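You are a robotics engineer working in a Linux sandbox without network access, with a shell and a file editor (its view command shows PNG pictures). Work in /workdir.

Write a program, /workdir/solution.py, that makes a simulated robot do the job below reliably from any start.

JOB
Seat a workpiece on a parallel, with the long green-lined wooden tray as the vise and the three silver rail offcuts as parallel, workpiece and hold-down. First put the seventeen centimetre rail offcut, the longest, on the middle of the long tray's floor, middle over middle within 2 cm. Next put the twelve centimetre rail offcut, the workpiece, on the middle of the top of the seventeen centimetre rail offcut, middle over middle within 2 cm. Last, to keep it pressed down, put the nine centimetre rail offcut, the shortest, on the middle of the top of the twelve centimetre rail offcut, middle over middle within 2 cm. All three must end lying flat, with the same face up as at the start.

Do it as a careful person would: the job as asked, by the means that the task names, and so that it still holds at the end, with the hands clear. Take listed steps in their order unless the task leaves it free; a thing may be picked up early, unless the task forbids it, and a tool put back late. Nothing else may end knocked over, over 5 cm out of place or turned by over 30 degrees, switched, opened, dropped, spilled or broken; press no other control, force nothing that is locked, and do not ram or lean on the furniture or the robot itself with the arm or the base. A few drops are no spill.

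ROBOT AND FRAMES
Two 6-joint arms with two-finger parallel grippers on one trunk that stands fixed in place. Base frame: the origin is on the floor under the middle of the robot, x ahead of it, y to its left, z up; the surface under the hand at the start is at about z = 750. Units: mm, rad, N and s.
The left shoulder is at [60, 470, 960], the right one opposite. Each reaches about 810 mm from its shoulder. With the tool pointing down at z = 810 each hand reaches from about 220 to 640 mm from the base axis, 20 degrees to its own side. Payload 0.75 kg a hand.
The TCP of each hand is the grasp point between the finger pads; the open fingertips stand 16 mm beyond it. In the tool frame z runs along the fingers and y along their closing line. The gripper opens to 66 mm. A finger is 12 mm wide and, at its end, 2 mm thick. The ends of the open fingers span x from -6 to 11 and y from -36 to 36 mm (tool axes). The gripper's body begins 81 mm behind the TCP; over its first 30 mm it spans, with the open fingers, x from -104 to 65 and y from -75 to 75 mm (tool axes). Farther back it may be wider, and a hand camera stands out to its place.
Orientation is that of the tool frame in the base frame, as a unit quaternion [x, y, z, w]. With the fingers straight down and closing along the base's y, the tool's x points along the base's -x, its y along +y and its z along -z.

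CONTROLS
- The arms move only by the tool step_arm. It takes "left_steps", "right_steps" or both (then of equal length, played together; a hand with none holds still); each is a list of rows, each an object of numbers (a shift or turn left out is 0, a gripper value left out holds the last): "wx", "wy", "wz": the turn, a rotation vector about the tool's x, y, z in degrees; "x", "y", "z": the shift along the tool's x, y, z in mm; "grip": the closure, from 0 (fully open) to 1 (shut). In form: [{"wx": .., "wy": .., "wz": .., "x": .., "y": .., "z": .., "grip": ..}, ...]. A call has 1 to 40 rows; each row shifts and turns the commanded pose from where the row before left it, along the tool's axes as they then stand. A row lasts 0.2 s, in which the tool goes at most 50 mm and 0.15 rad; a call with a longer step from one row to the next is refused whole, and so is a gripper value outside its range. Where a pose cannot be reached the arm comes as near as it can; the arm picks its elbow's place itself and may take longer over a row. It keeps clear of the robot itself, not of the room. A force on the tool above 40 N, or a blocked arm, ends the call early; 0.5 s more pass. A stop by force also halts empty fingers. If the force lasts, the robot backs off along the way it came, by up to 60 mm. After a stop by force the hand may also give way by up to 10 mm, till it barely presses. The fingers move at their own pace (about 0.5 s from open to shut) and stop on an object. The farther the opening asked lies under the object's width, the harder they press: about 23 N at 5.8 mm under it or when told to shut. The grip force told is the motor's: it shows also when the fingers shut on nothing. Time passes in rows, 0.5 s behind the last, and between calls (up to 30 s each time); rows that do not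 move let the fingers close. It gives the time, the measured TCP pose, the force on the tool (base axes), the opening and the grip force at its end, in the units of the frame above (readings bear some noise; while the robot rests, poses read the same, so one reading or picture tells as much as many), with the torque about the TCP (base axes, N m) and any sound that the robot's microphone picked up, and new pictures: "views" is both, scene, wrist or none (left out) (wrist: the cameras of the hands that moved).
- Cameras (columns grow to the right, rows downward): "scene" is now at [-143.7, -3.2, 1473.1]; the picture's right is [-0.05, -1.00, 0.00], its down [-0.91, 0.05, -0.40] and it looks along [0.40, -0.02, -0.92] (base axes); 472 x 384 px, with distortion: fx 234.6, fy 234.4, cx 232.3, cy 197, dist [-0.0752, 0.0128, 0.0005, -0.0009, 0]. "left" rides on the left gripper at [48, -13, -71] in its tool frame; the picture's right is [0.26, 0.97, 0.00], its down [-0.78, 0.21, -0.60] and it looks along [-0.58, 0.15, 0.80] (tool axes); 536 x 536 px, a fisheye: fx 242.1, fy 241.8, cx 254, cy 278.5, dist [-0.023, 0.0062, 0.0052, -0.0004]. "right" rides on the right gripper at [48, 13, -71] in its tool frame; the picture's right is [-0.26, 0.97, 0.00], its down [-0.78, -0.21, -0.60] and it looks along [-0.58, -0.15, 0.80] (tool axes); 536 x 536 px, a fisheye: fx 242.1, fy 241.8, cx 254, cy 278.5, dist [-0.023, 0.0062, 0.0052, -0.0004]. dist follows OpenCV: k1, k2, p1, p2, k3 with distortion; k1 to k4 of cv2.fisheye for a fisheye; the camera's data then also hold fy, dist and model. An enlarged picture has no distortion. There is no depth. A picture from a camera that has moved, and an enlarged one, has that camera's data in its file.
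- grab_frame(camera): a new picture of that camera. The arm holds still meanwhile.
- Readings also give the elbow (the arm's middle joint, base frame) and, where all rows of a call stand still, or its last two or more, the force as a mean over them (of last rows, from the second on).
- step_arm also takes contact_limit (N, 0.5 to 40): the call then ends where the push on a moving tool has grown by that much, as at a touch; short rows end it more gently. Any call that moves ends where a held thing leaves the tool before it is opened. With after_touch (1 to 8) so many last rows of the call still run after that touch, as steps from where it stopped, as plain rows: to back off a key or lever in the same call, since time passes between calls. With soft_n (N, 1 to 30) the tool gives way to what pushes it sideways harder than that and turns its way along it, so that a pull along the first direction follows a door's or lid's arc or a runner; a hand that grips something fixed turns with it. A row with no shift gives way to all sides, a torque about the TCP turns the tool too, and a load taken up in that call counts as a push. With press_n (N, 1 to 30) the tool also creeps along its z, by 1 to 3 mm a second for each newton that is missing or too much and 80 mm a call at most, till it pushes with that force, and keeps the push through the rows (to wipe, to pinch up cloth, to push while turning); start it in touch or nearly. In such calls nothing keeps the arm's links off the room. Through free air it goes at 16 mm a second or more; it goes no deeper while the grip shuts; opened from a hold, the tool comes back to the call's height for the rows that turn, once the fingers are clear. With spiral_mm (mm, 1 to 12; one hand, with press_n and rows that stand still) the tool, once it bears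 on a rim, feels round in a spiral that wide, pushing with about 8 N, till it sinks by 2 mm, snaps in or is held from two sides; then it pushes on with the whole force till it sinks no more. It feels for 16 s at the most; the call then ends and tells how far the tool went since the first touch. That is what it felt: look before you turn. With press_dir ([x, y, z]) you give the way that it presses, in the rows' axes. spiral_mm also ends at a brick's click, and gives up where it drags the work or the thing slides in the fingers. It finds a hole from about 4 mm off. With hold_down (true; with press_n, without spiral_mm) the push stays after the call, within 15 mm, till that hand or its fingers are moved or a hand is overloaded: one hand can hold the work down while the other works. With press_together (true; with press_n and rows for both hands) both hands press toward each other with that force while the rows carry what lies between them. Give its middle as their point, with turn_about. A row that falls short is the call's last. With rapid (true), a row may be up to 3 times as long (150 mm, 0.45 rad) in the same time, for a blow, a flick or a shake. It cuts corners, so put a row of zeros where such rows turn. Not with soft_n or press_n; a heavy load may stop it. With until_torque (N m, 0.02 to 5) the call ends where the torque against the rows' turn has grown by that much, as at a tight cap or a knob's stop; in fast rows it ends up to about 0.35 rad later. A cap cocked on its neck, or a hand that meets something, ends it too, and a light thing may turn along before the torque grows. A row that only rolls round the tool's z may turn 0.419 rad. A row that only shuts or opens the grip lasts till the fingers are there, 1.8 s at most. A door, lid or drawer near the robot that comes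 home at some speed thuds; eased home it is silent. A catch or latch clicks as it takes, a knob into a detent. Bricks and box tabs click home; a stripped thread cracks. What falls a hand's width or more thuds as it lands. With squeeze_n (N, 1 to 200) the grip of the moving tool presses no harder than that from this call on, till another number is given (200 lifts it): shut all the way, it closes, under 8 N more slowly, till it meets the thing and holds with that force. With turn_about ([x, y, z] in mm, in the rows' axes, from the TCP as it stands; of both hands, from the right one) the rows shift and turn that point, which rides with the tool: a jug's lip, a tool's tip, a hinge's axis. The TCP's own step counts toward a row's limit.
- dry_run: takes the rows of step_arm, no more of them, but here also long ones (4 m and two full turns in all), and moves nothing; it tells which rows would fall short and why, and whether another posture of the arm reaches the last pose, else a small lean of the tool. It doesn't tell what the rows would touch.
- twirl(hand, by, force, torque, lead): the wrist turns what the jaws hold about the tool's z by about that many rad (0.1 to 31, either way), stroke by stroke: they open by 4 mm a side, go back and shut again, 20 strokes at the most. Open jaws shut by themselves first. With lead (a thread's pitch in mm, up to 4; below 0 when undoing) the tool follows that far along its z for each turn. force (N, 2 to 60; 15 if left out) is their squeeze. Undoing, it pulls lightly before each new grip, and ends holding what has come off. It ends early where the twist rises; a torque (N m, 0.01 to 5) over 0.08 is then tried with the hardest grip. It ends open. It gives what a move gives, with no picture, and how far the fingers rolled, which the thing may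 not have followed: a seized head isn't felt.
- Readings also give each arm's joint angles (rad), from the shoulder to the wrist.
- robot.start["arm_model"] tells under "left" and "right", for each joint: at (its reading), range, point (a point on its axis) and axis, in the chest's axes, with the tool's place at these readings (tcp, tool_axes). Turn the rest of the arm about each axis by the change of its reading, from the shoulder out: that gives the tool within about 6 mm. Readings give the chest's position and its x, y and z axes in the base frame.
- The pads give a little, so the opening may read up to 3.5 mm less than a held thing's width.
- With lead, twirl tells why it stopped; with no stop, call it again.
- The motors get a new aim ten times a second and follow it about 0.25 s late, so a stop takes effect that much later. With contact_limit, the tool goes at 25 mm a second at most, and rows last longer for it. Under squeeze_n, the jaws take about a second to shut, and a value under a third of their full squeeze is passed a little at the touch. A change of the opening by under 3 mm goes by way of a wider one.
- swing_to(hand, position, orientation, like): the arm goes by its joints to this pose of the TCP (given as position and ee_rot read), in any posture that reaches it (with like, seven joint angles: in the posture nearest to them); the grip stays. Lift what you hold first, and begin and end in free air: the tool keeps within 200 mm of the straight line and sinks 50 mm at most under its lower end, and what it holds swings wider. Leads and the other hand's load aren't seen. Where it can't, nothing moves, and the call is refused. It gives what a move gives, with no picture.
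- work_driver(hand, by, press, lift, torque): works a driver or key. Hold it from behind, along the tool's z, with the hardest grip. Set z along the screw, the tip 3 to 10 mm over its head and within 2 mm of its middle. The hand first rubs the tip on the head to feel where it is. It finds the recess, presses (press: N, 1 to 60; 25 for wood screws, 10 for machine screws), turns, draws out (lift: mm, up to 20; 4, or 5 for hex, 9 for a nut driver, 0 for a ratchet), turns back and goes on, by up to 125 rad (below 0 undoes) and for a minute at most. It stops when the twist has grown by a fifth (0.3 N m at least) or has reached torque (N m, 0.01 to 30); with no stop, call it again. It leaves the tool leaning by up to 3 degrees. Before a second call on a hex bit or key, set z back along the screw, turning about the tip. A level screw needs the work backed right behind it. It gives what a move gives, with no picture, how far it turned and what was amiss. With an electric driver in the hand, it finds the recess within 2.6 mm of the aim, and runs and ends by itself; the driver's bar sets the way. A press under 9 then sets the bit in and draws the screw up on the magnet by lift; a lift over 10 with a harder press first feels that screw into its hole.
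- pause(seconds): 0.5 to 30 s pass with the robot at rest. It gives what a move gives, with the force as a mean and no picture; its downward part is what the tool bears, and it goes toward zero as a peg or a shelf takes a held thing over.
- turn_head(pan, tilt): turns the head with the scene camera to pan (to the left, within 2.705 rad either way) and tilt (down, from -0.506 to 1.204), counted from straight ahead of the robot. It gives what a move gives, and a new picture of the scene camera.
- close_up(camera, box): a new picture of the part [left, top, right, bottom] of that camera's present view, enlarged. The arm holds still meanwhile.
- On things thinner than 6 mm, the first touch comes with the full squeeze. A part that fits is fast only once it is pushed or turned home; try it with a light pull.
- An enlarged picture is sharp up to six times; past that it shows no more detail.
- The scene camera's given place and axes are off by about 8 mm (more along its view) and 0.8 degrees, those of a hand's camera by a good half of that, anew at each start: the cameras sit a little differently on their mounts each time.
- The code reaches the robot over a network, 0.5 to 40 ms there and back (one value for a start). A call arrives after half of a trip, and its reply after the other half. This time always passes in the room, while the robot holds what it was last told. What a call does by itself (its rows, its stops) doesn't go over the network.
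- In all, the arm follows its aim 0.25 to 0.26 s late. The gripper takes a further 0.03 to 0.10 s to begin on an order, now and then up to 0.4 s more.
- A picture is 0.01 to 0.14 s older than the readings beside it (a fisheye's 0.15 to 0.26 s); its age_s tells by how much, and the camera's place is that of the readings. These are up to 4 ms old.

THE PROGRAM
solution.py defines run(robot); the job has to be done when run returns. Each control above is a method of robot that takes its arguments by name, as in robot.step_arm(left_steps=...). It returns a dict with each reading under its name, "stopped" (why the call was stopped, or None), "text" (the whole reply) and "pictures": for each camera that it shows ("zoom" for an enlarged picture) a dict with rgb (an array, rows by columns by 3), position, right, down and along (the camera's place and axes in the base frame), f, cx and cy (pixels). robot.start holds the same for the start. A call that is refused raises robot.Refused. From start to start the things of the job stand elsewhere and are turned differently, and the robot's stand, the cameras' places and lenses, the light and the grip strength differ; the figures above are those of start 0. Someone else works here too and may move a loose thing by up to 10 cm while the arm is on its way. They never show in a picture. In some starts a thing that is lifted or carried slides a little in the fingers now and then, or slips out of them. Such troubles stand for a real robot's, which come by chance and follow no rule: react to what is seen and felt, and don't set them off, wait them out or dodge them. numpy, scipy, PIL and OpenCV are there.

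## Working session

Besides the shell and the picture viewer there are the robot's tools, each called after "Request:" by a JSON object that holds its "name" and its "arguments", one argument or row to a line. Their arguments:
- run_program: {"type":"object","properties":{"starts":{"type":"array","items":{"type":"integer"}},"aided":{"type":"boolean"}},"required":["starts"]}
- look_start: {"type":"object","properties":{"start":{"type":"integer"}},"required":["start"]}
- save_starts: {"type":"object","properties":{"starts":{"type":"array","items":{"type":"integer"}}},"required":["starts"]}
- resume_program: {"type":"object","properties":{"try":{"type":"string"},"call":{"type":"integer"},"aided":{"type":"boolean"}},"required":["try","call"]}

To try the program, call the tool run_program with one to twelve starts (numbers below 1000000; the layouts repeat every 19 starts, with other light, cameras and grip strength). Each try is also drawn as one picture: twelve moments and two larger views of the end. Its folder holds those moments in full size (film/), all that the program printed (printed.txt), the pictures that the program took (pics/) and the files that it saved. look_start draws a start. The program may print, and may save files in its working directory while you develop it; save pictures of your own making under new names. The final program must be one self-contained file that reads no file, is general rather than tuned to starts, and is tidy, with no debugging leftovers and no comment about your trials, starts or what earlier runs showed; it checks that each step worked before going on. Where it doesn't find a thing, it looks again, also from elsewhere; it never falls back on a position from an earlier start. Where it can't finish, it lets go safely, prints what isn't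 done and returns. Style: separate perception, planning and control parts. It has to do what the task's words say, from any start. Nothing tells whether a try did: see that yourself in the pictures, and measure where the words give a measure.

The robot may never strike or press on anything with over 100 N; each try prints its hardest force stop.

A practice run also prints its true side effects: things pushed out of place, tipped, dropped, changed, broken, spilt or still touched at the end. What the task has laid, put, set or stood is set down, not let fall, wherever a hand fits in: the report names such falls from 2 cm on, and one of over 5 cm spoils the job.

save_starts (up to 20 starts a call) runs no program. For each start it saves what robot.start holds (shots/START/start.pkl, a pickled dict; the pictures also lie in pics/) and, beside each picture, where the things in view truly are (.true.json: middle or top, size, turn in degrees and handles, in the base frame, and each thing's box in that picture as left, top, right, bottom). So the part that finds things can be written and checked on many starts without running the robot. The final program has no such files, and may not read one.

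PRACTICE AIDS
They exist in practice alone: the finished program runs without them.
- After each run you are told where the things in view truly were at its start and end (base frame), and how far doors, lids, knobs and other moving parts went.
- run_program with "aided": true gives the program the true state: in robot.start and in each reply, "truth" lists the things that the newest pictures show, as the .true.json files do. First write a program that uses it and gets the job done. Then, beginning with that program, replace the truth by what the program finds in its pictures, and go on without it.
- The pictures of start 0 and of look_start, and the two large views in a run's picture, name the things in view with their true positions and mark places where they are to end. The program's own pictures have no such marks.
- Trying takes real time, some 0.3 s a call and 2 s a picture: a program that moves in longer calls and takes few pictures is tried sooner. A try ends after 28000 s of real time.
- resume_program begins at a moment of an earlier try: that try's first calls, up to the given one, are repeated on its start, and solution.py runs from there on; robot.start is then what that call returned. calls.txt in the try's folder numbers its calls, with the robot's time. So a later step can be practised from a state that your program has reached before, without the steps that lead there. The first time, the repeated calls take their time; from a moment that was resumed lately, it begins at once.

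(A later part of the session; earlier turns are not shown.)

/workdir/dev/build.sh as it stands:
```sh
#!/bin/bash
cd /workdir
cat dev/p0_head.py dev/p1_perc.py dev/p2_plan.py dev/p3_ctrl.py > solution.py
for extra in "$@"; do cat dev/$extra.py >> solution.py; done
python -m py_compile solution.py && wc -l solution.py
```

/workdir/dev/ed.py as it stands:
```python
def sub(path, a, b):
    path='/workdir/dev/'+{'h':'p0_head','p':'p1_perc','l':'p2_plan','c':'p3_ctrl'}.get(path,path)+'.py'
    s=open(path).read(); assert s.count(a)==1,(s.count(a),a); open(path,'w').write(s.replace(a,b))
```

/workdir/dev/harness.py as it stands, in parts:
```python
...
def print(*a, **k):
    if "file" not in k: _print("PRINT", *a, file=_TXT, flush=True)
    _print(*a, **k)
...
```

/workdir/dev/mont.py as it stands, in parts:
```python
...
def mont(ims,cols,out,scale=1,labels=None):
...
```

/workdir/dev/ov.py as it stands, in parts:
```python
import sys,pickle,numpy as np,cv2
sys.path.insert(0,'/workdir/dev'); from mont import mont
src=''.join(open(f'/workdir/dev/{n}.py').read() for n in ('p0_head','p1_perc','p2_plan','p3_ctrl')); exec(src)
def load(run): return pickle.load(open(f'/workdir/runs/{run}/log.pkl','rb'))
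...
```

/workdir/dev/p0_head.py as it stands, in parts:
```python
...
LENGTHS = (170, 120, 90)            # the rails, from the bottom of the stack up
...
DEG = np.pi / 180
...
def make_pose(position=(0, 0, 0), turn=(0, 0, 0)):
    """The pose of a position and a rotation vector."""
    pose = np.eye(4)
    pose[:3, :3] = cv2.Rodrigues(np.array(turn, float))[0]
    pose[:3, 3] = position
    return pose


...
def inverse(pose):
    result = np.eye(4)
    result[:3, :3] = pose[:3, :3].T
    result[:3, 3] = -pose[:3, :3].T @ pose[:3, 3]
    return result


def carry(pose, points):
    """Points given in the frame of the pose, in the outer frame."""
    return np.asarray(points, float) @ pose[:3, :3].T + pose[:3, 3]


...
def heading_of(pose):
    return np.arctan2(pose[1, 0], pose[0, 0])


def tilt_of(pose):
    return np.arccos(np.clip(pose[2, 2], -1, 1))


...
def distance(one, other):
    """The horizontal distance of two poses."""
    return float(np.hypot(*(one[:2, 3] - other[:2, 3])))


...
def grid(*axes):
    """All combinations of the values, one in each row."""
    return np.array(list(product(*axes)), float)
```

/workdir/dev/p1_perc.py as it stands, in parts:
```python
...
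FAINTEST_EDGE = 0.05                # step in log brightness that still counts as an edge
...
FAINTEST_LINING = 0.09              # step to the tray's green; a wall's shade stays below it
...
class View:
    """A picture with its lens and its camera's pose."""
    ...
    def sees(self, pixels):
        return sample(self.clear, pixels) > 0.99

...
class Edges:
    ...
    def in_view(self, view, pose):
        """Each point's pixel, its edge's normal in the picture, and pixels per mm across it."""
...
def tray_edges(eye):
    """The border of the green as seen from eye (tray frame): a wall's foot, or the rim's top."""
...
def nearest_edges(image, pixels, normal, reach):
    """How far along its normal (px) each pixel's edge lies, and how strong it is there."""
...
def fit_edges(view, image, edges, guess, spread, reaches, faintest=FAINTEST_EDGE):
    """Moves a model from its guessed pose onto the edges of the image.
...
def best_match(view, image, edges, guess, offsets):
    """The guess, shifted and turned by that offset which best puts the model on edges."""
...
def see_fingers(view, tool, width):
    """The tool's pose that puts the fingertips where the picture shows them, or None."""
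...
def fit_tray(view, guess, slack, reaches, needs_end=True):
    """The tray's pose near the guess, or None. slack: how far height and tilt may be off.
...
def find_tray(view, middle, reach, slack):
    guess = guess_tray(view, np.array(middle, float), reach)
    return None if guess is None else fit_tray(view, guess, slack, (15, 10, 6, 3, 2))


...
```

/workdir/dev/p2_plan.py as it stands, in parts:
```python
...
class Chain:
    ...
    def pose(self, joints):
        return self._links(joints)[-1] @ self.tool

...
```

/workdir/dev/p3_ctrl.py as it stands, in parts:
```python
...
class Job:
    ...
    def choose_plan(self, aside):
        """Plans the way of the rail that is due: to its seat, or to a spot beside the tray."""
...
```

```bash
cd /workdir; cat > dev/t30.py <<'EOF'
import sys,glob,os; sys.path.insert(0,'/workdir/dev')
from ov import *
np.set_printoptions(precision=2,suppress=True,linewidth=200)
# support of side points against their distance (mm on the floor, inward) from the mask
bins=np.array([0,1,2,3,4,5,6,8,10,12,15,20,30,1000]); tot=np.zeros((3,len(bins)-1)); ok=tot.copy()
totp=tot.copy(); okp=tot.copy()
for run in sorted(glob.glob('runs/04[34]_*')+glob.glob('runs/052_*')):
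    L=load(os.path.basename(run))
    for n,e in enumerate(L):
        held=[u for u in e['uses'] if u['kind']=='track' and u.get('held') and not u.get('stub')]
        us=[u for u in e['uses'] if u['kind']=='tray' and u['result'] is not None]
        if not us or not held: continue
        u=us[-1]; v=View(e['picture']); v.pose=u['pose']; v.clear=np.unpackbits(u['clear'])[:v.light.size].reshape(v.light.shape).astype(np.float32)
        P=u['result']; edges=tray_edges(carry(inverse(P),v.pose[:3,3]))
        pixels,normal,scale=edges.in_view(v,P)
        off,st=nearest_edges(v.green-v.red,pixels,normal,np.clip(1.5*scale,2.5,30))
        good=(st>FAINTEST_LINING)&(np.abs(off)<np.maximum(1.2,0.8*scale)); shown=v.sees(pixels)&(edges.group=='side')
        d=np.full(len(pixels),999.); dp=d.copy()
        for k in np.arange(30,0,-0.5):
            d[~v.sees(pixels+normal*(k*scale)[:,None])]=k
            dp[~v.sees(pixels+normal*k)]=k
        lv=LENGTHS.index(held[0]['length'])
        tot[lv]+=np.histogram(d[shown],bins)[0]; ok[lv]+=np.histogram(d[shown&good],bins)[0]
        totp[lv]+=np.histogram(dp[shown],bins)[0]; okp[lv]+=np.histogram(dp[shown&good],bins)[0]
print(bins); print(tot); print(ok/np.maximum(tot,1)); print(totp); print(okp/np.maximum(totp,1))
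EOF
time python dev/t30.py
```

```text
[   0    1    2    3    4    5    6    8   10   12   15   20   30 1000]
[[  18.   19.    3.    2.    1.    4.    5.    7.   23.   98.  410.  900. 3213.]
 [   4.    9.   10.   25.   40.   76.  150.  102.  256.  434.  664.  643. 2841.]
 [  33.   95.  105.   93.   74.   77.  243.  118.   94.  144.  160.  141. 4325.]]
[[1.   1.   1.   1.   1.   1.   1.   1.   1.   1.   1.   1.   1.  ]
 [1.   1.   1.   1.   1.   1.   1.   1.   1.   1.   1.   1.   0.99]
 [0.85 0.99 1.   1.   1.   1.   1.   1.   1.   1.   1.   0.99 1.  ]]
[[  13.   21.    3.    1.    4.    0.    1.   22.   36.   45.   50.  431. 4076.]
 [   3.    7.   22.   22.   23.   16.  107.   93.   95.  137.  403.  926. 3400.]
 [  27.   76.   77.   92.   66.   59.  132.  193.   96.  103.  171.  216. 4394.]]
[[1.   1.   1.   1.   1.   0.   1.   1.   1.   1.   1.   1.   1.  ]
 [1.   1.   1.   1.   1.   1.   1.   1.   1.   1.   1.   1.   0.99]
 [0.81 0.99 1.   1.   1.   1.   1.   1.   1.   1.   1.   0.96 1.  ]]
real	0m7.300s
user	0m4.839s
sys	0m0.949s
```

```bash
cd /workdir; cat > dev/t31.py <<'EOF'
import sys; sys.path.insert(0,'/workdir/dev')
from ov import *
np.set_printoptions(precision=2,suppress=True,linewidth=200)
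L=load('052_start70'); ims=[]
for n in (66,109,38,52):
    e=L[n]; u=[u for u in e['uses'] if u['kind']=='tray'][0]
    v=View(e['picture']); v.pose=u['pose']; v.clear=np.unpackbits(u['clear'])[:v.light.size].reshape(v.light.shape).astype(np.float32)
    g=u['guess']; edges=tray_edges(carry(inverse(g),v.pose[:3,3]))
    m=best_match(v,v.green-v.red,edges,g,grid(np.arange(-30,31,2),np.arange(-20,21,2),[0],[0],[0],np.linspace(-6,6,5)*DEG))
    fit=fit_edges(v,v.green-v.red,edges,m,(30,30,8,3*DEG,3*DEG,10*DEG),(10,6,3,2),FAINTEST_LINING)
    pixels,normal,scale=edges.in_view(v,fit.pose)
    off,st=nearest_edges(v.green-v.red,pixels,normal,np.clip(1.5*scale,2.5,30))
    dp=np.full(len(pixels),99.)
    for k in np.arange(30,0,-0.5): dp[~v.sees(pixels+normal*k)]=k
    sel=v.sees(pixels)&(edges.group=='side')&(pixels[:,0]<250)
    print(n,'dist px',dp[sel],'\n  scale',scale[sel],'\n  st',st[sel])
    im=np.ascontiguousarray(np.asarray(e['picture']['rgb'])[...,::-1]); im=np.clip(im*2.2,0,255).astype(np.uint8)
    im=cv2.resize(im[90:290,50:250],None,fx=3.5,fy=3.5,interpolation=cv2.INTER_CUBIC)
    for p,s in zip(pixels,v.sees(pixels)): cv2.circle(im,tuple(int(x) for x in (p-(50,90)+.5)*3.5),1,(0,255,255) if s else (255,128,0),-1)
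    ims.append(im)
mont(ims,2,'/workdir/dev/m0.png',1,(66,109,38,52))
EOF
python dev/t31.py
```

```text
66 dist px [4.  4.  3.5 4.5 4.  4.  4.  4.  4.  4.5 4.  4.  3.5 4.  4.  3.5 4.  4.5 4.  4.5 4.  3.5 4.  4.  4.  3.5 4.  4.  4.  3.5 4.  4.  4.  3.5] 
  scale [1.82 1.81 1.79 1.77 1.75 1.73 1.71 1.69 1.68 1.66 1.64 1.62 1.6  1.58 1.56 1.54 1.52 1.5  1.49 1.47 1.45 1.43 1.41 1.39 1.38 1.36 1.34 1.32 1.31 1.29 1.27 1.26 1.24 1.22] 
  st [0.01 0.   0.01 0.   0.   0.   0.01 0.01 0.   0.   0.   0.   0.   0.   0.   0.   0.   0.   0.   0.   0.   0.   0.   0.   0.   0.   0.   0.   0.   0.   0.04 0.   0.   0.  ]
109 dist px [3.5 4.  3.5 4.  3.  3.5 3.  3.5 4.  3.5 3.5 4.  4.  4.5 4.  4.5 4.5 4.5 4.5 4.  4.  4.  4.  4.  5.  4.5 4.5 5.  3.5] 
  scale [1.66 1.64 1.62 1.61 1.59 1.57 1.55 1.53 1.52 1.5  1.48 1.46 1.45 1.43 1.41 1.39 1.38 1.36 1.34 1.33 1.31 1.29 1.28 1.26 1.25 1.23 1.22 1.2  0.74] 
  st [0.01 0.   0.   0.   0.   0.01 0.   0.03 0.   0.   0.   0.04 0.   0.02 0.03 0.04 0.03 0.   0.04 0.   0.04 0.04 0.04 0.04 0.03 0.   0.03 0.04 0.03]
38 dist px [10.5 10.  10.  10.5 10.5 10.  10.  10.5  9.5 10.  10.   9.5  8.5  9.   9.5  9.   8.5  9.   9.   9.5  9.   8.5  8.5  8.   8.   8.5  8.5  8.   8.   7.5  7.5  7.5  7.5  8. ] 
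  scale [1.78 1.76 1.75 1.73 1.71 1.69 1.67 1.65 1.63 1.62 1.6  1.58 1.56 1.54 1.52 1.5  1.48 1.47 1.45 1.43 1.41 1.39 1.38 1.36 1.34 1.32 1.31 1.29 1.27 1.26 1.24 1.23 1.21 1.2 ] 
  st [0.16 0.16 0.15 0.17 0.17 0.17 0.16 0.17 0.17 0.16 0.17 0.17 0.18 0.16 0.17 0.17 0.19 0.17 0.15 0.15 0.15 0.14 0.15 0.16 0.15 0.15 0.15 0.15 0.17 0.17 0.18 0.18 0.16 0.16]
52 dist px [3.5 2.5 2.5 3.  2.5 3.  2.5 3.  2.5 3.  2.5 2.5 2.  2.  2.5 2.  2.  1.5 2.  1.5 1.  2.  1.5 1.  1.  1.  1.  1.  1.  1.  1.  1. ] 
  scale [1.8  1.78 1.76 1.74 1.73 1.71 1.69 1.67 1.65 1.63 1.61 1.59 1.57 1.56 1.54 1.52 1.5  1.48 1.46 1.44 1.42 1.41 1.39 1.37 1.35 1.34 1.32 1.3  1.28 1.27 1.25 1.24] 
  st [0.14 0.16 0.15 0.15 0.16 0.16 0.16 0.15 0.15 0.15 0.16 0.15 0.15 0.16 0.16 0.16 0.15 0.15 0.15 0.14 0.16 0.15 0.13 0.13 0.13 0.13 0.14 0.16 0.16 0.16 0.15 0.14]
```

View /workdir/dev/m0.png

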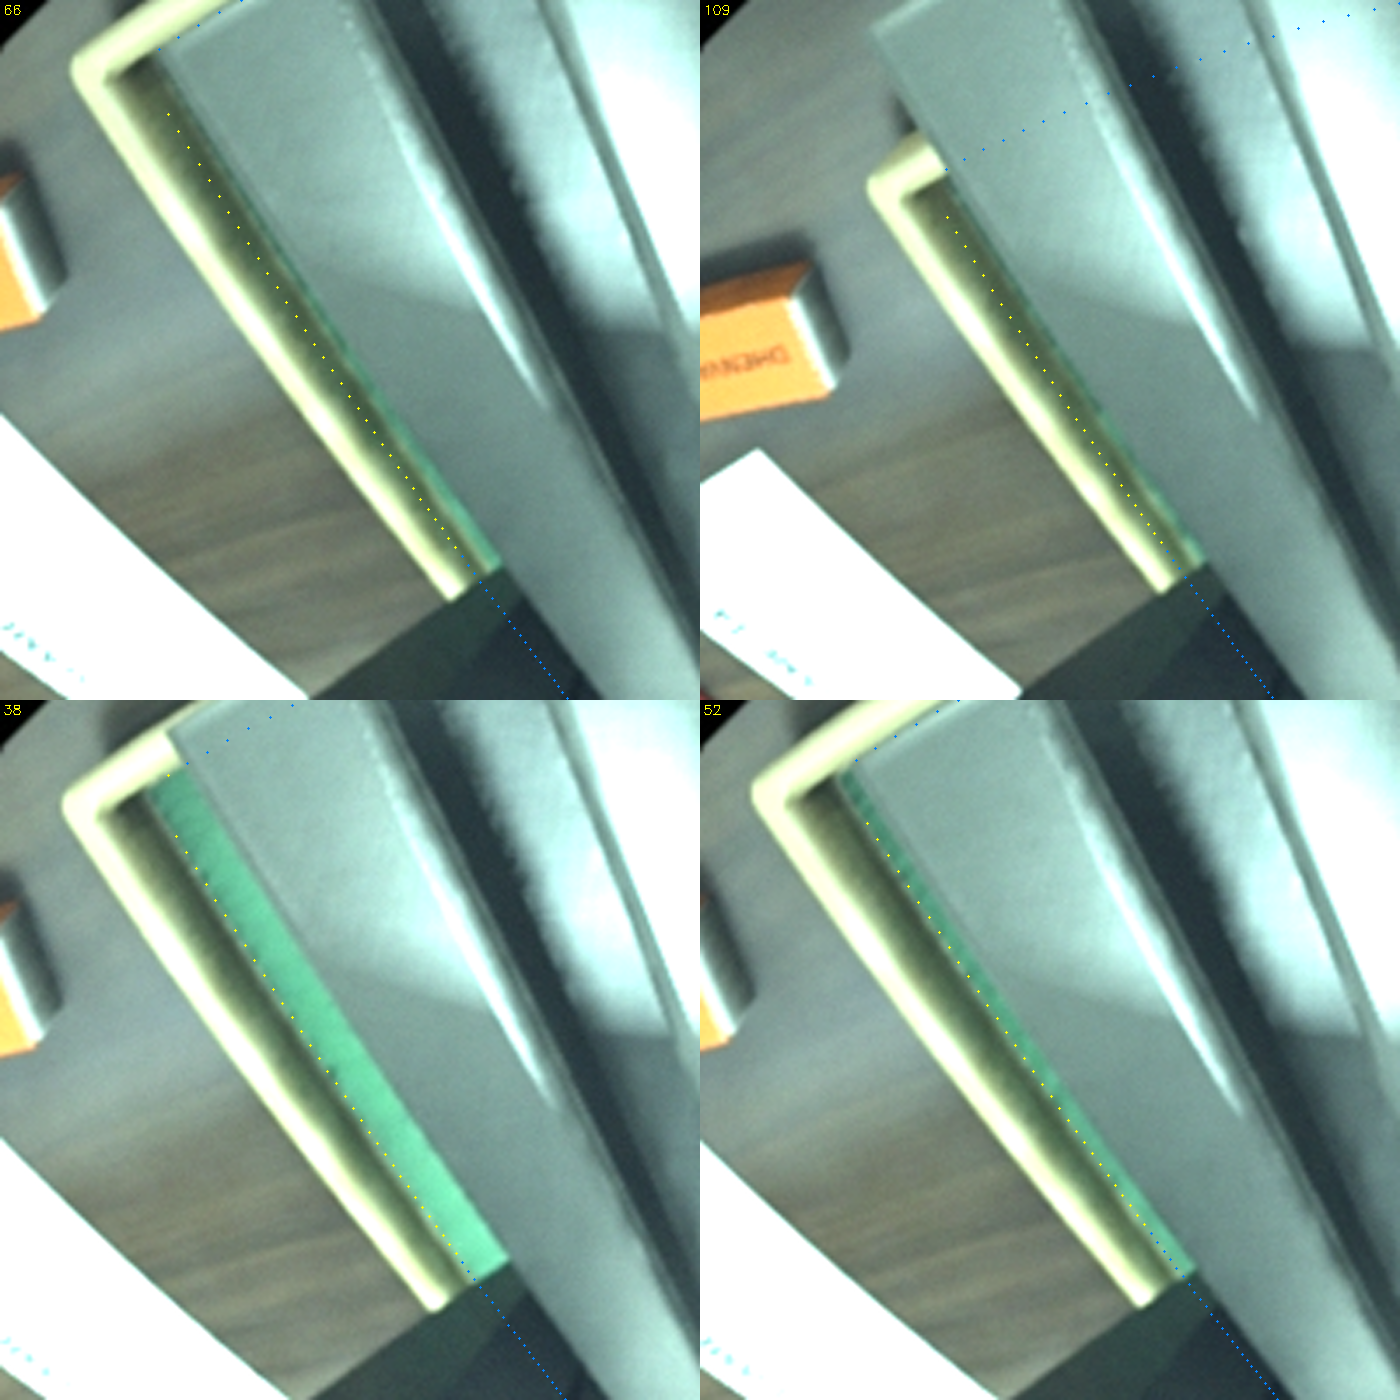

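```bash
cd /workdir; cat > dev/t32.py <<'EOF'
import glob,re,numpy as np
np.set_printoptions(precision=1,suppress=True,linewidth=200)
rows=[];none=0
for f in sorted(glob.glob('runs/0[2-5]*/trace.txt')):
    if f<'runs/022': continue
    seen=set()
    for l in open(f):
        if ' fingers ' in l and l.startswith('  #'):
            m=re.search(r'\[(.*)\]',l)
            if not m: none+=1; print(f,l.strip()); continue
            v=np.array(m.group(1).split(),float); k=tuple(np.round(v/4))
            if k not in seen: seen.add(k); rows.append(v)
            if np.abs(v).max()>9.5 and '052_start70' not in f: print(f,l.strip())
rows=np.array(rows); print(len(rows),none,rows.mean(0),rows.std(0),rows.min(0),rows.max(0))
EOF
python dev/t32.py | tail -40
```

```text
runs/022_start35/trace.txt #4 fingers [  1.8  -2.  -12.2]
runs/024_start29/trace.txt #14 fingers [-10.   -5.9   9.9]
runs/025_start40/trace.txt #4 fingers [-9.7 -1.7  2.9]
runs/025_start40/trace.txt #24 fingers [ 9.8 -3.7  0.1]
runs/025_start49/trace.txt #27 fingers [ 2.9 -9.8 -3.4]
runs/033_start21/trace.txt #47 fingers None
runs/033_start41/trace.txt #39 fingers None
runs/033_start47/trace.txt #27 fingers [-4.3  2.7 10.1]
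runs/043_start62/trace.txt #34 fingers [-0.8 -4.2 -9.7]
runs/043_start70/trace.txt #14 fingers [  7.    5.4 -11.3]
runs/044_start75/trace.txt #4 fingers [ 9.6 -0.1 -6.1]
runs/044_start75/trace.txt #34 fingers [ 9.6  0.2 -6.4]
runs/052_start70/trace.txt #142 fingers None
runs/052_start75/trace.txt #4 fingers [ 9.6  0.  -6.7]
166 3 [ 0.9 -0.3 -0. ] [3.3 3.  4.6] [-10.   -9.8 -12.2] [ 9.8  5.6 10.1]
```

```bash
cd /workdir/dev; PYTHONPATH=. python - <<'EOF'
from ed import sub
sub('p','''    offsets = grid(range(-12, 13), range(-10, 11), range(-10, 13, 2), [0], [0], [0])''',
'''    offsets = grid(range(-13, 14), range(-12, 13), range(-16, 17, 2), [0], [0], [0])''')
sub('p','''def fit_edges(view, image, edges, guess, spread, reaches, faintest=FAINTEST_EDGE):
    """Moves a model from its guessed pose onto the edges of the image.

    spread tells how far the guess may be off along and about the model's own axes, reaches
    how far (mm) from the model edges are sought in each round.
    """''','''def fit_edges(view, image, edges, guess, spread, reaches, faintest=FAINTEST_EDGE, margin=0):
    """Moves a model from its guessed pose onto the edges of the image.

    spread tells how far the guess may be off along and about the model's own axes, reaches
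    how far (mm) from the model edges are sought in each round. An edge that is not found
    counts as hidden where less than margin (px) of its higher side is in view.
    """''')
sub('p','''    shown = view.sees(pixels)
    good = shown & (strength > faintest) & (np.abs(offset) < np.maximum(1.2, 0.8 * scale))
''','''    found = (strength > faintest) & (np.abs(offset) < np.maximum(1.2, 0.8 * scale))
    shown = view.sees(pixels) & (found | view.sees(pixels + margin * normal))
''')
sub('p','''    support = {name: good[of].sum() / max(shown[of].sum(), 1) for name, of in groups.items()}''',
'''    support = {name: (found & shown)[of].sum() / max(shown[of].sum(), 1)
               for name, of in groups.items()}''')
sub('p','''    fit = fit_edges(view, view.green - view.red, edges, guess, spread, reaches, FAINTEST_LINING)
''','''    fit = fit_edges(view, view.lining, edges, guess, spread, reaches, FAINTEST_LINING, margin=8)
''')
sub('p','''        self.light = np.log(colours.min(axis=2) + 12)      # silver outshines any colour here
''','''        self.light = np.log(colours.min(axis=2) + 12)      # silver outshines any colour here
        self.lining = self.green - self.red                # the tray's green against its wood
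''')
sub('p','''    return None if guess is None else fit_tray(view, guess, slack, (15, 10, 6, 3, 2))
''','''    return None if guess is None else fit_tray(view, guess, slack, (15, 10, 6, 3, 2))


def match_tray(view, guess, slack):
    """The tray's pose within some cm of the guess, or None. One corner in view is enough."""
    edges = tray_edges(carry(inverse(guess), view.pose[:3, 3]))
    offsets = grid(range(-36, 37, 2), range(-24, 25, 2), [0], [0], [0], np.arange(-6, 7, 3) * DEG)
    match = best_match(view, view.lining, edges, guess, offsets)
    return fit_tray(view, match, slack, (10, 6, 3, 2))
''')
sub('c','''        tray = fit_tray(view, self.tray, slack, (10, 6, 3, 2), needs_end)
        return find_tray(view, self.tray[:2, 3], 240, slack) if tray is None else tray
''','''        tray = fit_tray(view, self.tray, slack, (10, 6, 3, 2), needs_end)
        if tray is None:
            tray = find_tray(view, self.tray[:2, 3], 240, slack)
        return match_tray(view, self.tray, slack) if tray is None else tray
''')
sub('c','''    def park(self):
        for arm in self.arms:
''','''    @property
    def stuck(self):
        """Whether the due step has failed so often that its rail should be laid elsewhere."""
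        return self.attempts[self.level] % 5 == 4

    def park(self):
        for arm in self.arms:
''')
sub('c','''plan = self.choose_plan(aside=covered)''','''plan = self.choose_plan(aside=covered or self.stuck)''')
EOF
cd ..; cat > dev/t33.py <<'EOF'
import sys,glob,os,time; sys.path.insert(0,'/workdir/dev')
from ov import *
np.set_printoptions(precision=1,suppress=True,linewidth=200)
old={}; exec(''.join(open(f'/workdir/dev/old/v12/{n}.py').read() for n in ('p0_head','p1_perc')),old)
f=lambda P:'None' if P is None else f"{P[:3,3]} h{np.degrees(heading_of(P)):.1f} t{np.degrees(tilt_of(P)):.1f}"
slack=8,3*DEG; cnt={}
for run in sorted(glob.glob('runs/02[45]_*')+glob.glob('runs/033_*')+glob.glob('runs/04[0-4]_*')+glob.glob('runs/052_*')):
    L=load(os.path.basename(run))
    for n,e in enumerate(L):
        us=[u for u in e['uses'] if u['kind']=='tray']
        if not us or e['picture'].get('model')!='fisheye': continue
        u=us[0]; v=View(e['picture']); v.pose=u['pose']; v.clear=np.unpackbits(u['clear'])[:v.light.size].reshape(v.light.shape).astype(np.float32)
        g=u['guess']
        a=old['fit_tray'](v,g,slack,(10,6,3,2)); b=fit_tray(v,g,slack,(10,6,3,2))
        if a is not None and b is not None: cnt['same']=cnt.get('same',0)+1; continue
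        a2=a if a is not None else old['find_tray'](v,g[:2,3],240,slack)
        b2=b if b is not None else find_tray(v,g[:2,3],240,slack)
        m=match_tray(v,g,slack)
        key=(a is not None,a2 is not None,b is not None,b2 is not None,m is not None); cnt[key]=cnt.get(key,0)+1
        odd=(a2 is None)!=(b2 is None) or b2 is None or (a2 is not None and distance(a2,b2)>2) or (m is not None and b2 is not None and distance(m,b2)>3)
        if odd and not (run.endswith('052_start70') and n>130): print(run[5:],n,'guess',f(g),'old',f(a2),'new',f(b2),'match',f(m),u['truth'].get('capture',{}).get('centre'))
print(cnt)
EOF
time python dev/t33.py
```

```text
024_start13 22 guess [430.9  31.3 755. ] h91.5 t0.0 old None new None match None [435.0, 20.0, 758.0]
024_start13 38 guess [434.4  22.  755. ] h97.9 t0.0 old None new None match None [435.0, 20.0, 758.0]
024_start13 39 guess [430.8  21.5 755. ] h98.0 t0.0 old None new None match None [435.0, 20.0, 758.0]
024_start15 23 guess [379.1  36.2 755. ] h85.0 t0.0 old None new None match None [379.0, 26.0, 758.0]
024_start15 24 guess [380.6  35.9 755. ] h84.6 t0.0 old None new None match None [379.0, 26.0, 758.0]
024_start21 11 guess [485.1 -18.1 755. ] h89.3 t0.0 old None new None match None [491.0, -25.0, 758.0]
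024_start21 20 guess [485.6 -18.1 755. ] h89.2 t0.0 old None new None match None [491.0, -25.0, 758.0]
024_start21 40 guess [485.2 -19.2 755. ] h89.1 t0.0 old None new None match None [491.0, -25.0, 758.0]
024_start22 30 guess [ 378.6 -116.8  755. ] h85.6 t0.0 old None new None match None [376.0, -114.0, 758.0]
024_start23 37 guess [380.6 -51.9 755. ] h91.0 t0.0 old None new None match None [380.0, -50.0, 758.0]
024_start24 61 guess [376.6  -5.1 755. ] h93.8 t0.0 old None new None match None [381.0, -8.0, 758.0]
024_start26 22 guess [423.2   2.4 755. ] h88.1 t0.0 old None new None match None [422.0, 9.0, 758.0]
024_start26 37 guess [421.4   5.9 755. ] h86.9 t0.0 old None new None match None [422.0, 9.0, 758.0]
024_start27 11 guess [346.3 -67.4 755. ] h97.3 t0.0 old None new None match None [353.0, -62.0, 758.0]
024_start27 21 guess [354.5 -65.  755. ] h95.8 t0.0 old None new None match None [353.0, -62.0, 758.0]
024_start27 31 guess [359.7 -63.3 755. ] h101.2 t0.0 old None new None match None [353.0, -62.0, 758.0]
024_start27 32 guess [354.  -64.3 755. ] h100.7 t0.0 old None new None match None [353.0, -62.0, 758.0]
024_start28 17 guess [436.7 -49.5 755. ] h87.6 t0.0 old None new None match None [444.0, -42.0, 758.0]
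024_start28 27 guess [446.8 -49.7 755. ] h86.3 t0.0 old None new None match None [444.0, -42.0, 758.0]
024_start28 44 guess [447.2 -36.5 755. ] h89.3 t0.0 old None new None match None [444.0, -42.0, 758.0]
024_start28 45 guess [448.  -36.5 755. ] h89.3 t0.0 old None new None match None [444.0, -42.0, 758.0]
024_start29 41 guess [467.2  79.9 755. ] h89.6 t0.0 old None new None match None [469.0, 74.0, 758.0]
024_start29 42 guess [465.2  79.8 755. ] h89.4 t0.0 old None new None match None [469.0, 74.0, 758.0]
024_start30 48 guess [356.  -53.7 755. ] h99.7 t0.0 old None new None match None [368.0, -45.0, 758.0]
024_start30 49 guess [363.4 -52.2 755. ] h100.1 t0.0 old None new None match None [368.0, -45.0, 758.0]
025_start38 26 guess [374.2 -58.3 755. ] h91.2 t0.0 old None new None match None None
025_start38 41 guess [369.9 -54.1 755. ] h92.5 t0.0 old None new None match None None
025_start39 35 guess [335.1 -21.9 755. ] h87.9 t0.0 old None new None match None None
025_start40 11 guess [487.3 -14.2 755. ] h89.6 t0.0 old None new None match None None
025_start40 12 guess [489.3 -14.3 755. ] h89.4 t0.0 old None new None match None None
025_start40 21 guess [488.1 -14.1 755. ] h89.6 t0.0 old None new None match None None
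025_start40 22 guess [490.3 -14.4 755. ] h89.3 t0.0 old None new None match None None
025_start40 120 guess [488.9 -14.3 755. ] h89.5 t0.0 old None new None match None None
025_start40 121 guess [490.3 -14.4 755. ] h89.2 t0.0 old None new None match None None
025_start41 27 guess [ 374.1 -117.1  755. ] h85.4 t0.0 old None new None match None None
025_start42 19 guess [380.4 -46.9 755. ] h88.6 t0.0 old None new None match None None
025_start42 29 guess [370.  -51.3 755. ] h90.3 t0.0 old None new None match None None
025_start43 19 guess [385.4 -11.  755. ] h93.6 t0.0 old None new None match None None
025_start43 28 guess [384.7  -7.1 755. ] h94.8 t0.0 old None new None match None None
025_start44 25 guess [ 389.2 -117.8  755. ] h92.0 t0.0 old None new None match None None
025_start45 27 guess [420.3  -0.3 755. ] h88.6 t0.0 old None new None match None None
025_start45 42 guess [418.8   6.5 755. ] h86.6 t0.0 old None new None match None None
025_start45 43 guess [421.    6.6 755. ] h87.1 t0.0 old None new None match None None
025_start46 20 guess [352.2 -53.9 755. ] h95.8 t0.0 old None new None match None None
025_start47 24 guess [450.8 -42.8 755. ] h86.9 t0.0 old None new None match None None
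025_start47 33 guess [448.7 -47.5 755. ] h89.4 t0.0 old None new None match None None
025_start48 44 guess [465.4  71.6 755. ] h90.0 t0.0 old None new None match None None
025_start48 45 guess [463.7  71.5 755. ] h89.8 t0.0 old None new None match None None
025_start48 54 guess [465.1  71.6 755. ] h89.8 t0.0 old None new None match None None
025_start49 35 guess [351.6 -51.7 755. ] h99.9 t0.0 old None new None match None None
025_start49 36 guess [356.2 -51.  755. ] h100.3 t0.0 old None new None match None None
033_start13 31 guess [432.8  28.2 755. ] h91.1 t0.0 old None new None match None [435.0, 20.0, 758.0]
033_start13 32 guess [429.2  27.4 755. ] h91.1 t0.0 old None new None match None [435.0, 20.0, 758.0]
033_start13 47 guess [433.9  21.9 755. ] h98.2 t0.0 old None new None match None [435.0, 20.0, 758.0]
033_start13 48 guess [430.5  21.3 755. ] h98.2 t0.0 old None new None match None [435.0, 20.0, 758.0]
033_start15 44 guess [381.3  34.6 755. ] h85.8 t0.0 old None new None match None [382.0, 25.0, 758.0]
033_start21 11 guess [484.9 -18.  755. ] h89.3 t0.0 old None new None match None [491.0, -25.0, 758.0]
033_start21 19 guess [485.3 -18.6 755. ] h89.4 t0.0 old None new None match None [491.0, -25.0, 758.0]
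033_start21 57 guess [483.1 -19.6 755. ] h87.5 t0.0 old None new None match None [491.0, -25.0, 758.0]
033_start21 58 guess [483.1 -19.6 755. ] h87.5 t0.0 old None new None match None [491.0, -25.0, 758.0]
033_start21 104 guess [487.3 -15.8 755. ] h88.3 t0.0 old None new None match None [493.0, -23.0, 758.0]
033_start22 19 guess [ 378.7 -116.9  755. ] h85.5 t0.0 old None new None match None [376.0, -114.0, 758.0]
033_start23 36 guess [376.1 -48.  755. ] h88.8 t0.0 old None new None match None [381.0, -50.0, 758.0]
033_start23 45 guess [380.9 -52.2 755. ] h90.9 t0.0 old None new None match None [381.0, -50.0, 758.0]
033_start24 28 guess [378.5 -13.1 755. ] h94.1 t0.0 old None new None match None [380.0, -8.0, 758.0]
033_start25 34 guess [ 386.6 -117.7  755. ] h92.1 t0.0 old None new None match None [386.0, -120.0, 758.0]
033_start25 35 guess [ 385.4 -117.8  755. ] h92.2 t0.0 old None new None match None [386.0, -120.0, 758.0]
033_start39 50 guess [333.6 -23.  755. ] h87.6 t0.0 old None new None match None [333.0, -27.0, 758.0]
033_start39 51 guess [335.4 -22.9 755. ] h87.7 t0.0 old None new None match None [333.0, -27.0, 758.0]
033_start45 21 guess [420.1  -0.7 755. ] h88.6 t0.0 old None new None match None [422.0, 9.0, 758.0]
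033_start45 22 guess [421.7  -0.6 755. ] h88.6 t0.0 old None new None match None [422.0, 9.0, 758.0]
033_start45 37 guess [420.    6.7 755. ] h86.7 t0.0 old None new None match None [422.0, 9.0, 758.0]
033_start47 24 guess [450.1 -43.2 755. ] h86.9 t0.0 old None new None match None [444.0, -42.0, 758.0]
033_start47 25 guess [448.3 -43.  755. ] h87.2 t0.0 old None new None match None [444.0, -42.0, 758.0]
033_start47 34 guess [448.7 -47.7 755. ] h89.2 t0.0 old None new None match None [444.0, -42.0, 758.0]
033_start47 35 guess [449.1 -46.9 755. ] h89.4 t0.0 old None new None match None [444.0, -42.0, 758.0]
041_start57 20 guess [378.5 -57.5 755. ] h91.2 t0.0 old None new None match None [373.0, -53.0, 758.0]
041_start57 29 guess [373.1 -58.6 755. ] h92.9 t0.0 old None new None match None [373.0, -53.0, 758.0]
042_start57 11 guess [379.  -57.9 755. ] h91.1 t0.0 old None new None match [378.3 -57.3 755.4] h91.3 t0.5 [373.0, -53.0, 758.0]
043_start62 42 guess [377.2  -7.  755. ] h94.2 t0.0 old None new None match None [380.0, -8.0, 758.0]
043_start63 19 guess [ 385.8 -115.1  755. ] h92.2 t0.0 old None new None match None [386.0, -120.0, 758.0]
043_start63 29 guess [ 391.  -115.1  755. ] h95.5 t0.0 old None new None match None [386.0, -120.0, 758.0]
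043_start63 30 guess [ 387.9 -114.5  755. ] h94.3 t0.0 old None new None match None [386.0, -120.0, 758.0]
043_start64 27 guess [424.9   0.8 755. ] h88.4 t0.0 old None new None match None [422.0, 9.0, 758.0]
043_start64 36 guess [416.9   7.9 755. ] h85.8 t0.0 old None new None match None [422.0, 9.0, 758.0]
043_start64 37 guess [420.2   7.9 755. ] h86.3 t0.0 old None new None match None [422.0, 9.0, 758.0]
043_start65 19 guess [351.1 -61.9 755. ] h95.4 t0.0 old None new None match None [353.0, -62.0, 758.0]
043_start65 28 guess [357.5 -63.1 755. ] h102.3 t0.0 old None new None match None [353.0, -62.0, 758.0]
043_start65 29 guess [351.1 -64.6 755. ] h101.8 t0.0 old None new None match None [353.0, -62.0, 758.0]
043_start66 20 guess [447.1 -40.6 755. ] h86.9 t0.0 old None new None match None [444.0, -42.0, 758.0]
043_start66 35 guess [446.5 -36.9 755. ] h88.9 t0.0 old None new None match None [444.0, -42.0, 758.0]
043_start67 32 guess [468.   75.3 755. ] h90.4 t0.0 old None new None match None [469.0, 74.0, 758.0]
043_start67 33 guess [465.5  75.3 755. ] h90.2 t0.0 old None new None match None [469.0, 74.0, 758.0]
043_start67 47 guess [467.1  75.8 755. ] h90.4 t0.0 old None new None match None [469.0, 74.0, 758.0]
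043_start67 48 guess [464.2  75.7 755. ] h90.1 t0.0 old None new None match None [469.0, 74.0, 758.0]
043_start68 34 guess [368.9 -51.9 755. ] h107.0 t0.0 old None new None match None [368.0, -45.0, 758.0]
043_start68 43 guess [356.9 -49.  755. ] h100.4 t0.0 old None new None match None [368.0, -45.0, 758.0]
043_start68 44 guess [361.8 -48.4 755. ] h100.8 t0.0 old None new None match None [368.0, -45.0, 758.0]
043_start69 26 guess [436.9 -38.  755. ] h96.3 t0.0 old None new None match None [434.0, -44.0, 758.0]
043_start69 44 guess [427.9 -43.1 755. ] h93.3 t0.0 old None new None match None [434.0, -44.0, 758.0]
043_start69 49 guess [437.  -38.7 755. ] h94.5 t0.0 old None new None match None [434.0, -44.0, 758.0]
043_start69 71 guess [437.5 -38.7 755. ] h96.2 t0.0 old None new None match None [434.0, -44.0, 758.0]
043_start70 22 guess [431.2  20.4 755. ] h91.7 t0.0 old None new None match None [435.0, 20.0, 758.0]
043_start70 23 guess [428.3  20.1 755. ] h91.5 t0.0 old None new None match None [435.0, 20.0, 758.0]
043_start70 32 guess [440.3  21.  755. ] h98.9 t0.0 old None new None match None [435.0, 20.0, 758.0]
043_start70 33 guess [435.8  20.1 755. ] h98.8 t0.0 old None new None match None [435.0, 20.0, 758.0]
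043_start71 27 guess [405.8  34.3 755. ] h82.9 t0.0 old None new None match None [400.0, 37.0, 758.0]
043_start72 20 guess [378.8  28.2 755. ] h85.0 t0.0 old None new None match None [379.0, 26.0, 758.0]
043_start72 29 guess [375.8  29.9 755. ] h83.0 t0.0 old None new None match None [379.0, 26.0, 758.0]
043_start73 39 guess [334.3 -30.6 755. ] h91.6 t0.0 old None new None match None [330.0, -50.0, 758.0]
044_start74 19 guess [381.6  -3.6 755. ] h86.1 t0.0 old None new None match None [380.0, 0.0, 758.0]
044_start75 21 guess [524.4  49.2 755. ] h89.2 t0.0 old None new None match None [530.0, 50.0, 758.0]
044_start75 53 guess [524.7  48.8 755. ] h89.2 t0.0 old None new None match None [530.0, 50.0, 758.0]
044_start75 61 guess [525.2  49.5 755. ] h89.3 t0.0 old None new None match None [530.0, 50.0, 758.0]
044_start76 19 guess [373.1 -55.7 755. ] h91.9 t0.0 old None new None match None [373.0, -53.0, 758.0]
044_start76 29 guess [374.9 -47.5 755. ] h92.3 t0.0 old None new None match None [373.0, -53.0, 758.0]
044_start78 11 guess [488.8 -21.7 755. ] h89.2 t0.0 old None new None match None [491.0, -25.0, 758.0]
044_start78 19 guess [490.3 -22.  755. ] h89.3 t0.0 old None new None match None [491.0, -25.0, 758.0]
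044_start78 39 guess [488.5 -21.5 755. ] h89.0 t0.0 old None new None match None [491.0, -25.0, 758.0]
044_start79 24 guess [ 380.8 -115.9  755. ] h84.8 t0.0 old None new None match None [376.0, -114.0, 758.0]
044_start79 96 guess [ 379.2 -113.4  755. ] h85.5 t0.0 old None new None match None [376.0, -114.0, 758.0]
044_start80 44 guess [376.5 -50.9 755. ] h90.7 t0.0 old None new None match None [380.0, -50.0, 758.0]
044_start81 22 guess [380.9 -12.9 755. ] h94.2 t0.0 old None new None match None [380.0, -8.0, 758.0]
044_start81 31 guess [382.7  -8.5 755. ] h94.1 t0.0 old None new None match None [380.0, -8.0, 758.0]
044_start82 26 guess [ 385.4 -117.   755. ] h91.7 t0.0 old None new None match None [385.0, -120.0, 758.0]
044_start83 20 guess [427.2   2.1 755. ] h88.1 t0.0 old None new None match None [422.0, 9.0, 758.0]
044_start83 29 guess [424.5  12.8 755. ] h87.1 t0.0 old None new None match None [422.0, 9.0, 758.0]
044_start88 20 guess [426.5 -35.2 755. ] h96.3 t0.0 old None new None match None [434.0, -44.0, 758.0]
044_start88 33 guess [428.8 -41.4 755. ] h93.2 t0.0 old None new None match None [434.0, -44.0, 758.0]
044_start88 34 guess [431.8 -41.4 755. ] h93.4 t0.0 old None new None match None [434.0, -44.0, 758.0]
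044_start95 21 guess [376.5 -57.1 755. ] h91.4 t0.0 old None new None match None [373.0, -53.0, 758.0]
044_start95 30 guess [372.2 -54.  755. ] h92.5 t0.0 old None new None match None [373.0, -53.0, 758.0]
052_start104 31 guess [451.5 -38.5 755. ] h86.4 t0.0 old None new None match None [444.0, -42.0, 758.0]
052_start104 32 guess [449.3 -38.3 755. ] h86.7 t0.0 old None new None match None [444.0, -42.0, 758.0]
052_start104 41 guess [445.5 -42.  755. ] h89.1 t0.0 old None new None match None [444.0, -42.0, 758.0]
052_start104 42 guess [446.2 -41.5 755. ] h89.1 t0.0 old None new None match None [444.0, -42.0, 758.0]
052_start62 28 guess [377.2  -7.  755. ] h94.2 t0.0 old None new None match None [380.0, -8.0, 758.0]
052_start67 34 guess [467.8  75.2 755. ] h90.4 t0.0 old None new None match None [469.0, 74.0, 758.0]
052_start67 35 guess [465.1  75.1 755. ] h90.2 t0.0 old None new None match None [469.0, 74.0, 758.0]
052_start67 43 guess [467.7  76.1 755. ] h90.4 t0.0 old None new None match None [469.0, 74.0, 758.0]
052_start67 44 guess [465.1  75.9 755. ] h90.1 t0.0 old None new None match None [469.0, 74.0, 758.0]
052_start68 30 guess [355.  -49.2 755. ] h100.3 t0.0 old None new None match None [368.0, -45.0, 758.0]
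052_start68 31 guess [361.5 -48.3 755. ] h100.7 t0.0 old None new None match None [368.0, -45.0, 758.0]
052_start70 28 guess [428.   29.6 755. ] h91.8 t0.0 old None new None match [434.7  16.3 755.1] h91.0 t0.5 [435.0, 20.0, 758.0]
052_start70 38 guess [422.7  28.6 755. ] h92.1 t0.0 old None new None match [431.1  15.3 750. ] h91.5 t1.5 [435.0, 20.0, 758.0]
052_start70 39 guess [422.7  28.6 755. ] h92.1 t0.0 old None new None match [432.5  12.8 749.7] h91.5 t1.7 [435.0, 20.0, 758.0]
052_start70 52 guess [425.7  29.1 755. ] h91.8 t0.0 old None new None match [432.1  15.4 750.8] h91.4 t1.4 [435.0, 20.0, 758.0]
052_start70 53 guess [425.7  29.1 755. ] h91.8 t0.0 old None new None match [435.5  12.5 755.1] h91.0 t0.5 [435.0, 20.0, 758.0]
052_start70 66 guess [424.4  28.9 755. ] h91.9 t0.0 old None new None match [433.2  16.1 754.9] h91.2 t0.8 [435.0, 20.0, 758.0]
052_start70 67 guess [424.4  28.9 755. ] h91.9 t0.0 old None new None match [435.1  12.6 755.1] h90.9 t0.4 [435.0, 20.0, 758.0]
052_start70 80 guess [423.5  28.6 755. ] h92.1 t0.0 old None new None match [431.5  15.5 750.4] h91.5 t1.3 [435.0, 20.0, 758.0]
052_start70 81 guess [423.5  28.6 755. ] h92.1 t0.0 old None new None match [434.8  12.8 755.1] h91.0 t0.4 [435.0, 20.0, 758.0]
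052_start70 94 guess [423.4  28.2 755. ] h92.2 t0.0 old None new None match [431.6  15.8 750.8] h91.3 t0.8 [435.0, 20.0, 758.0]
052_start70 95 guess [423.4  28.2 755. ] h92.2 t0.0 old None new None match [434.9  12.6 755.1] h91.0 t0.5 [435.0, 20.0, 758.0]
052_start70 108 guess [422.3  28.4 755. ] h92.1 t0.0 old None new None match [430.8  16.2 750.4] h91.5 t1.3 [435.0, 20.0, 758.0]
052_start70 109 guess [422.3  28.4 755. ] h92.1 t0.0 old None new None match [434.7  12.7 755. ] h91.0 t0.6 [435.0, 20.0, 758.0]
052_start70 122 guess [423.6  28.6 755. ] h92.1 t0.0 old None new None match [433.6  16.1 755.1] h91.1 t0.3 [435.0, 20.0, 758.0]
052_start70 123 guess [423.6  28.6 755. ] h92.1 t0.0 old None new None match [435.2  12.8 755.1] h90.9 t0.5 [435.0, 20.0, 758.0]
052_start75 21 guess [524.6  49.2 755. ] h89.2 t0.0 old None new None match None [530.0, 50.0, 758.0]
052_start75 41 guess [524.5  48.8 755. ] h89.2 t0.0 old None new None match None [530.0, 50.0, 758.0]
052_start75 42 guess [525.6  49.  755. ] h89.3 t0.0 old None new None match None [530.0, 50.0, 758.0]
052_start75 50 guess [525.  49. 755.] h89.3 t0.0 old None new None match None [530.0, 50.0, 758.0]
052_start76 19 guess [372.7 -55.7 755. ] h91.9 t0.0 old None new None match None [373.0, -53.0, 758.0]
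052_start76 37 guess [374.6 -47.6 755. ] h92.3 t0.0 old None new None match None [373.0, -53.0, 758.0]
052_start78 11 guess [489.4 -21.7 755. ] h89.2 t0.0 old None new None match None [491.0, -25.0, 758.0]
052_start78 19 guess [490.3 -21.5 755. ] h89.4 t0.0 old None new None match None [491.0, -25.0, 758.0]
052_start78 39 guess [489.6 -20.9 755. ] h89.1 t0.0 old None new None match None [491.0, -25.0, 758.0]
052_start78 40 guess [490.8 -21.  755. ] h88.8 t0.0 old None new None match None [491.0, -25.0, 758.0]
{(False, True, False, True, True): 80, 'same': 795, (False, False, False, False, False): 152, (False, True, False, True, False): 2, (False, False, False, False, True): 35}
real	2m18.596s
user	2m40.163s
sys	0m4.378s
```

```bash
cd /workdir; cat > dev/t34.py <<'EOF'
import sys,glob,os,re,time; sys.path.insert(0,'/workdir/dev')
from ov import *
np.set_printoptions(precision=1,suppress=True,linewidth=200)
old={}; exec(''.join(open(f'/workdir/dev/old/v12/{n}.py').read() for n in ('p0_head','p1_perc')),old)
def mount(s):
    ax=np.column_stack([(0.26*s,0.97,0),(-0.78,0.21*s,-0.60),(-0.58,0.15*s,0.80)])
    return make_pose((48,-13*s,-71),Rotation.from_matrix(ax).as_rotvec())
n_all=0; t0=t1=0
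for run in sorted(glob.glob('runs/022_start35')+glob.glob('runs/02[45]_*')+glob.glob('runs/033_*')+glob.glob('runs/04[34]_*')+glob.glob('runs/052_*')):
    L=load(os.path.basename(run)); k=0
    for l in open(run+'/trace.txt'):
        m=re.match(r'  #(\d+) fingers (.*)',l)
        if not m: continue
        k+=1
        if k>2 and 'None' not in l: continue
        e=L[int(m.group(1))]; v=View(e['picture'])
        s=1 if v.centre is None else None
        res=[]
        for s in (1,-1):
            tool=v.pose@inverse(mount(s)); a=time.time(); o=old['see_fingers'](v,tool,40); t0+=time.time()-a
            if o is None and 'None' not in l: continue
            a=time.time(); nw=see_fingers(v,tool,40); t1+=time.time()-a
            f=lambda P: None if P is None else (inverse(tool)@P)[:3,3]
            n_all+=1
            if o is None or nw is None or np.abs(f(o)-f(nw)).max()>0.5: print(run,l.strip(),s,f(o),f(nw))
print(n_all,t0,t1)
EOF
time python dev/t34.py
```

```text
runs/033_start21 #47 fingers None 1 [ 5.4 -1.  -7.6] None
runs/033_start21 #47 fingers None -1 None None
runs/033_start41 #39 fingers None 1 None None
runs/033_start41 #39 fingers None -1 None None
runs/052_start70 #142 fingers None 1 None None
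runs/052_start70 #142 fingers None -1 None None
143 42.09851264953613 38.17116737365723
real	1m23.980s
user	2m5.093s
sys	0m4.119s
```

```bash
cd /workdir; dev/build.sh harness
```

```text
1645 solution.py
```

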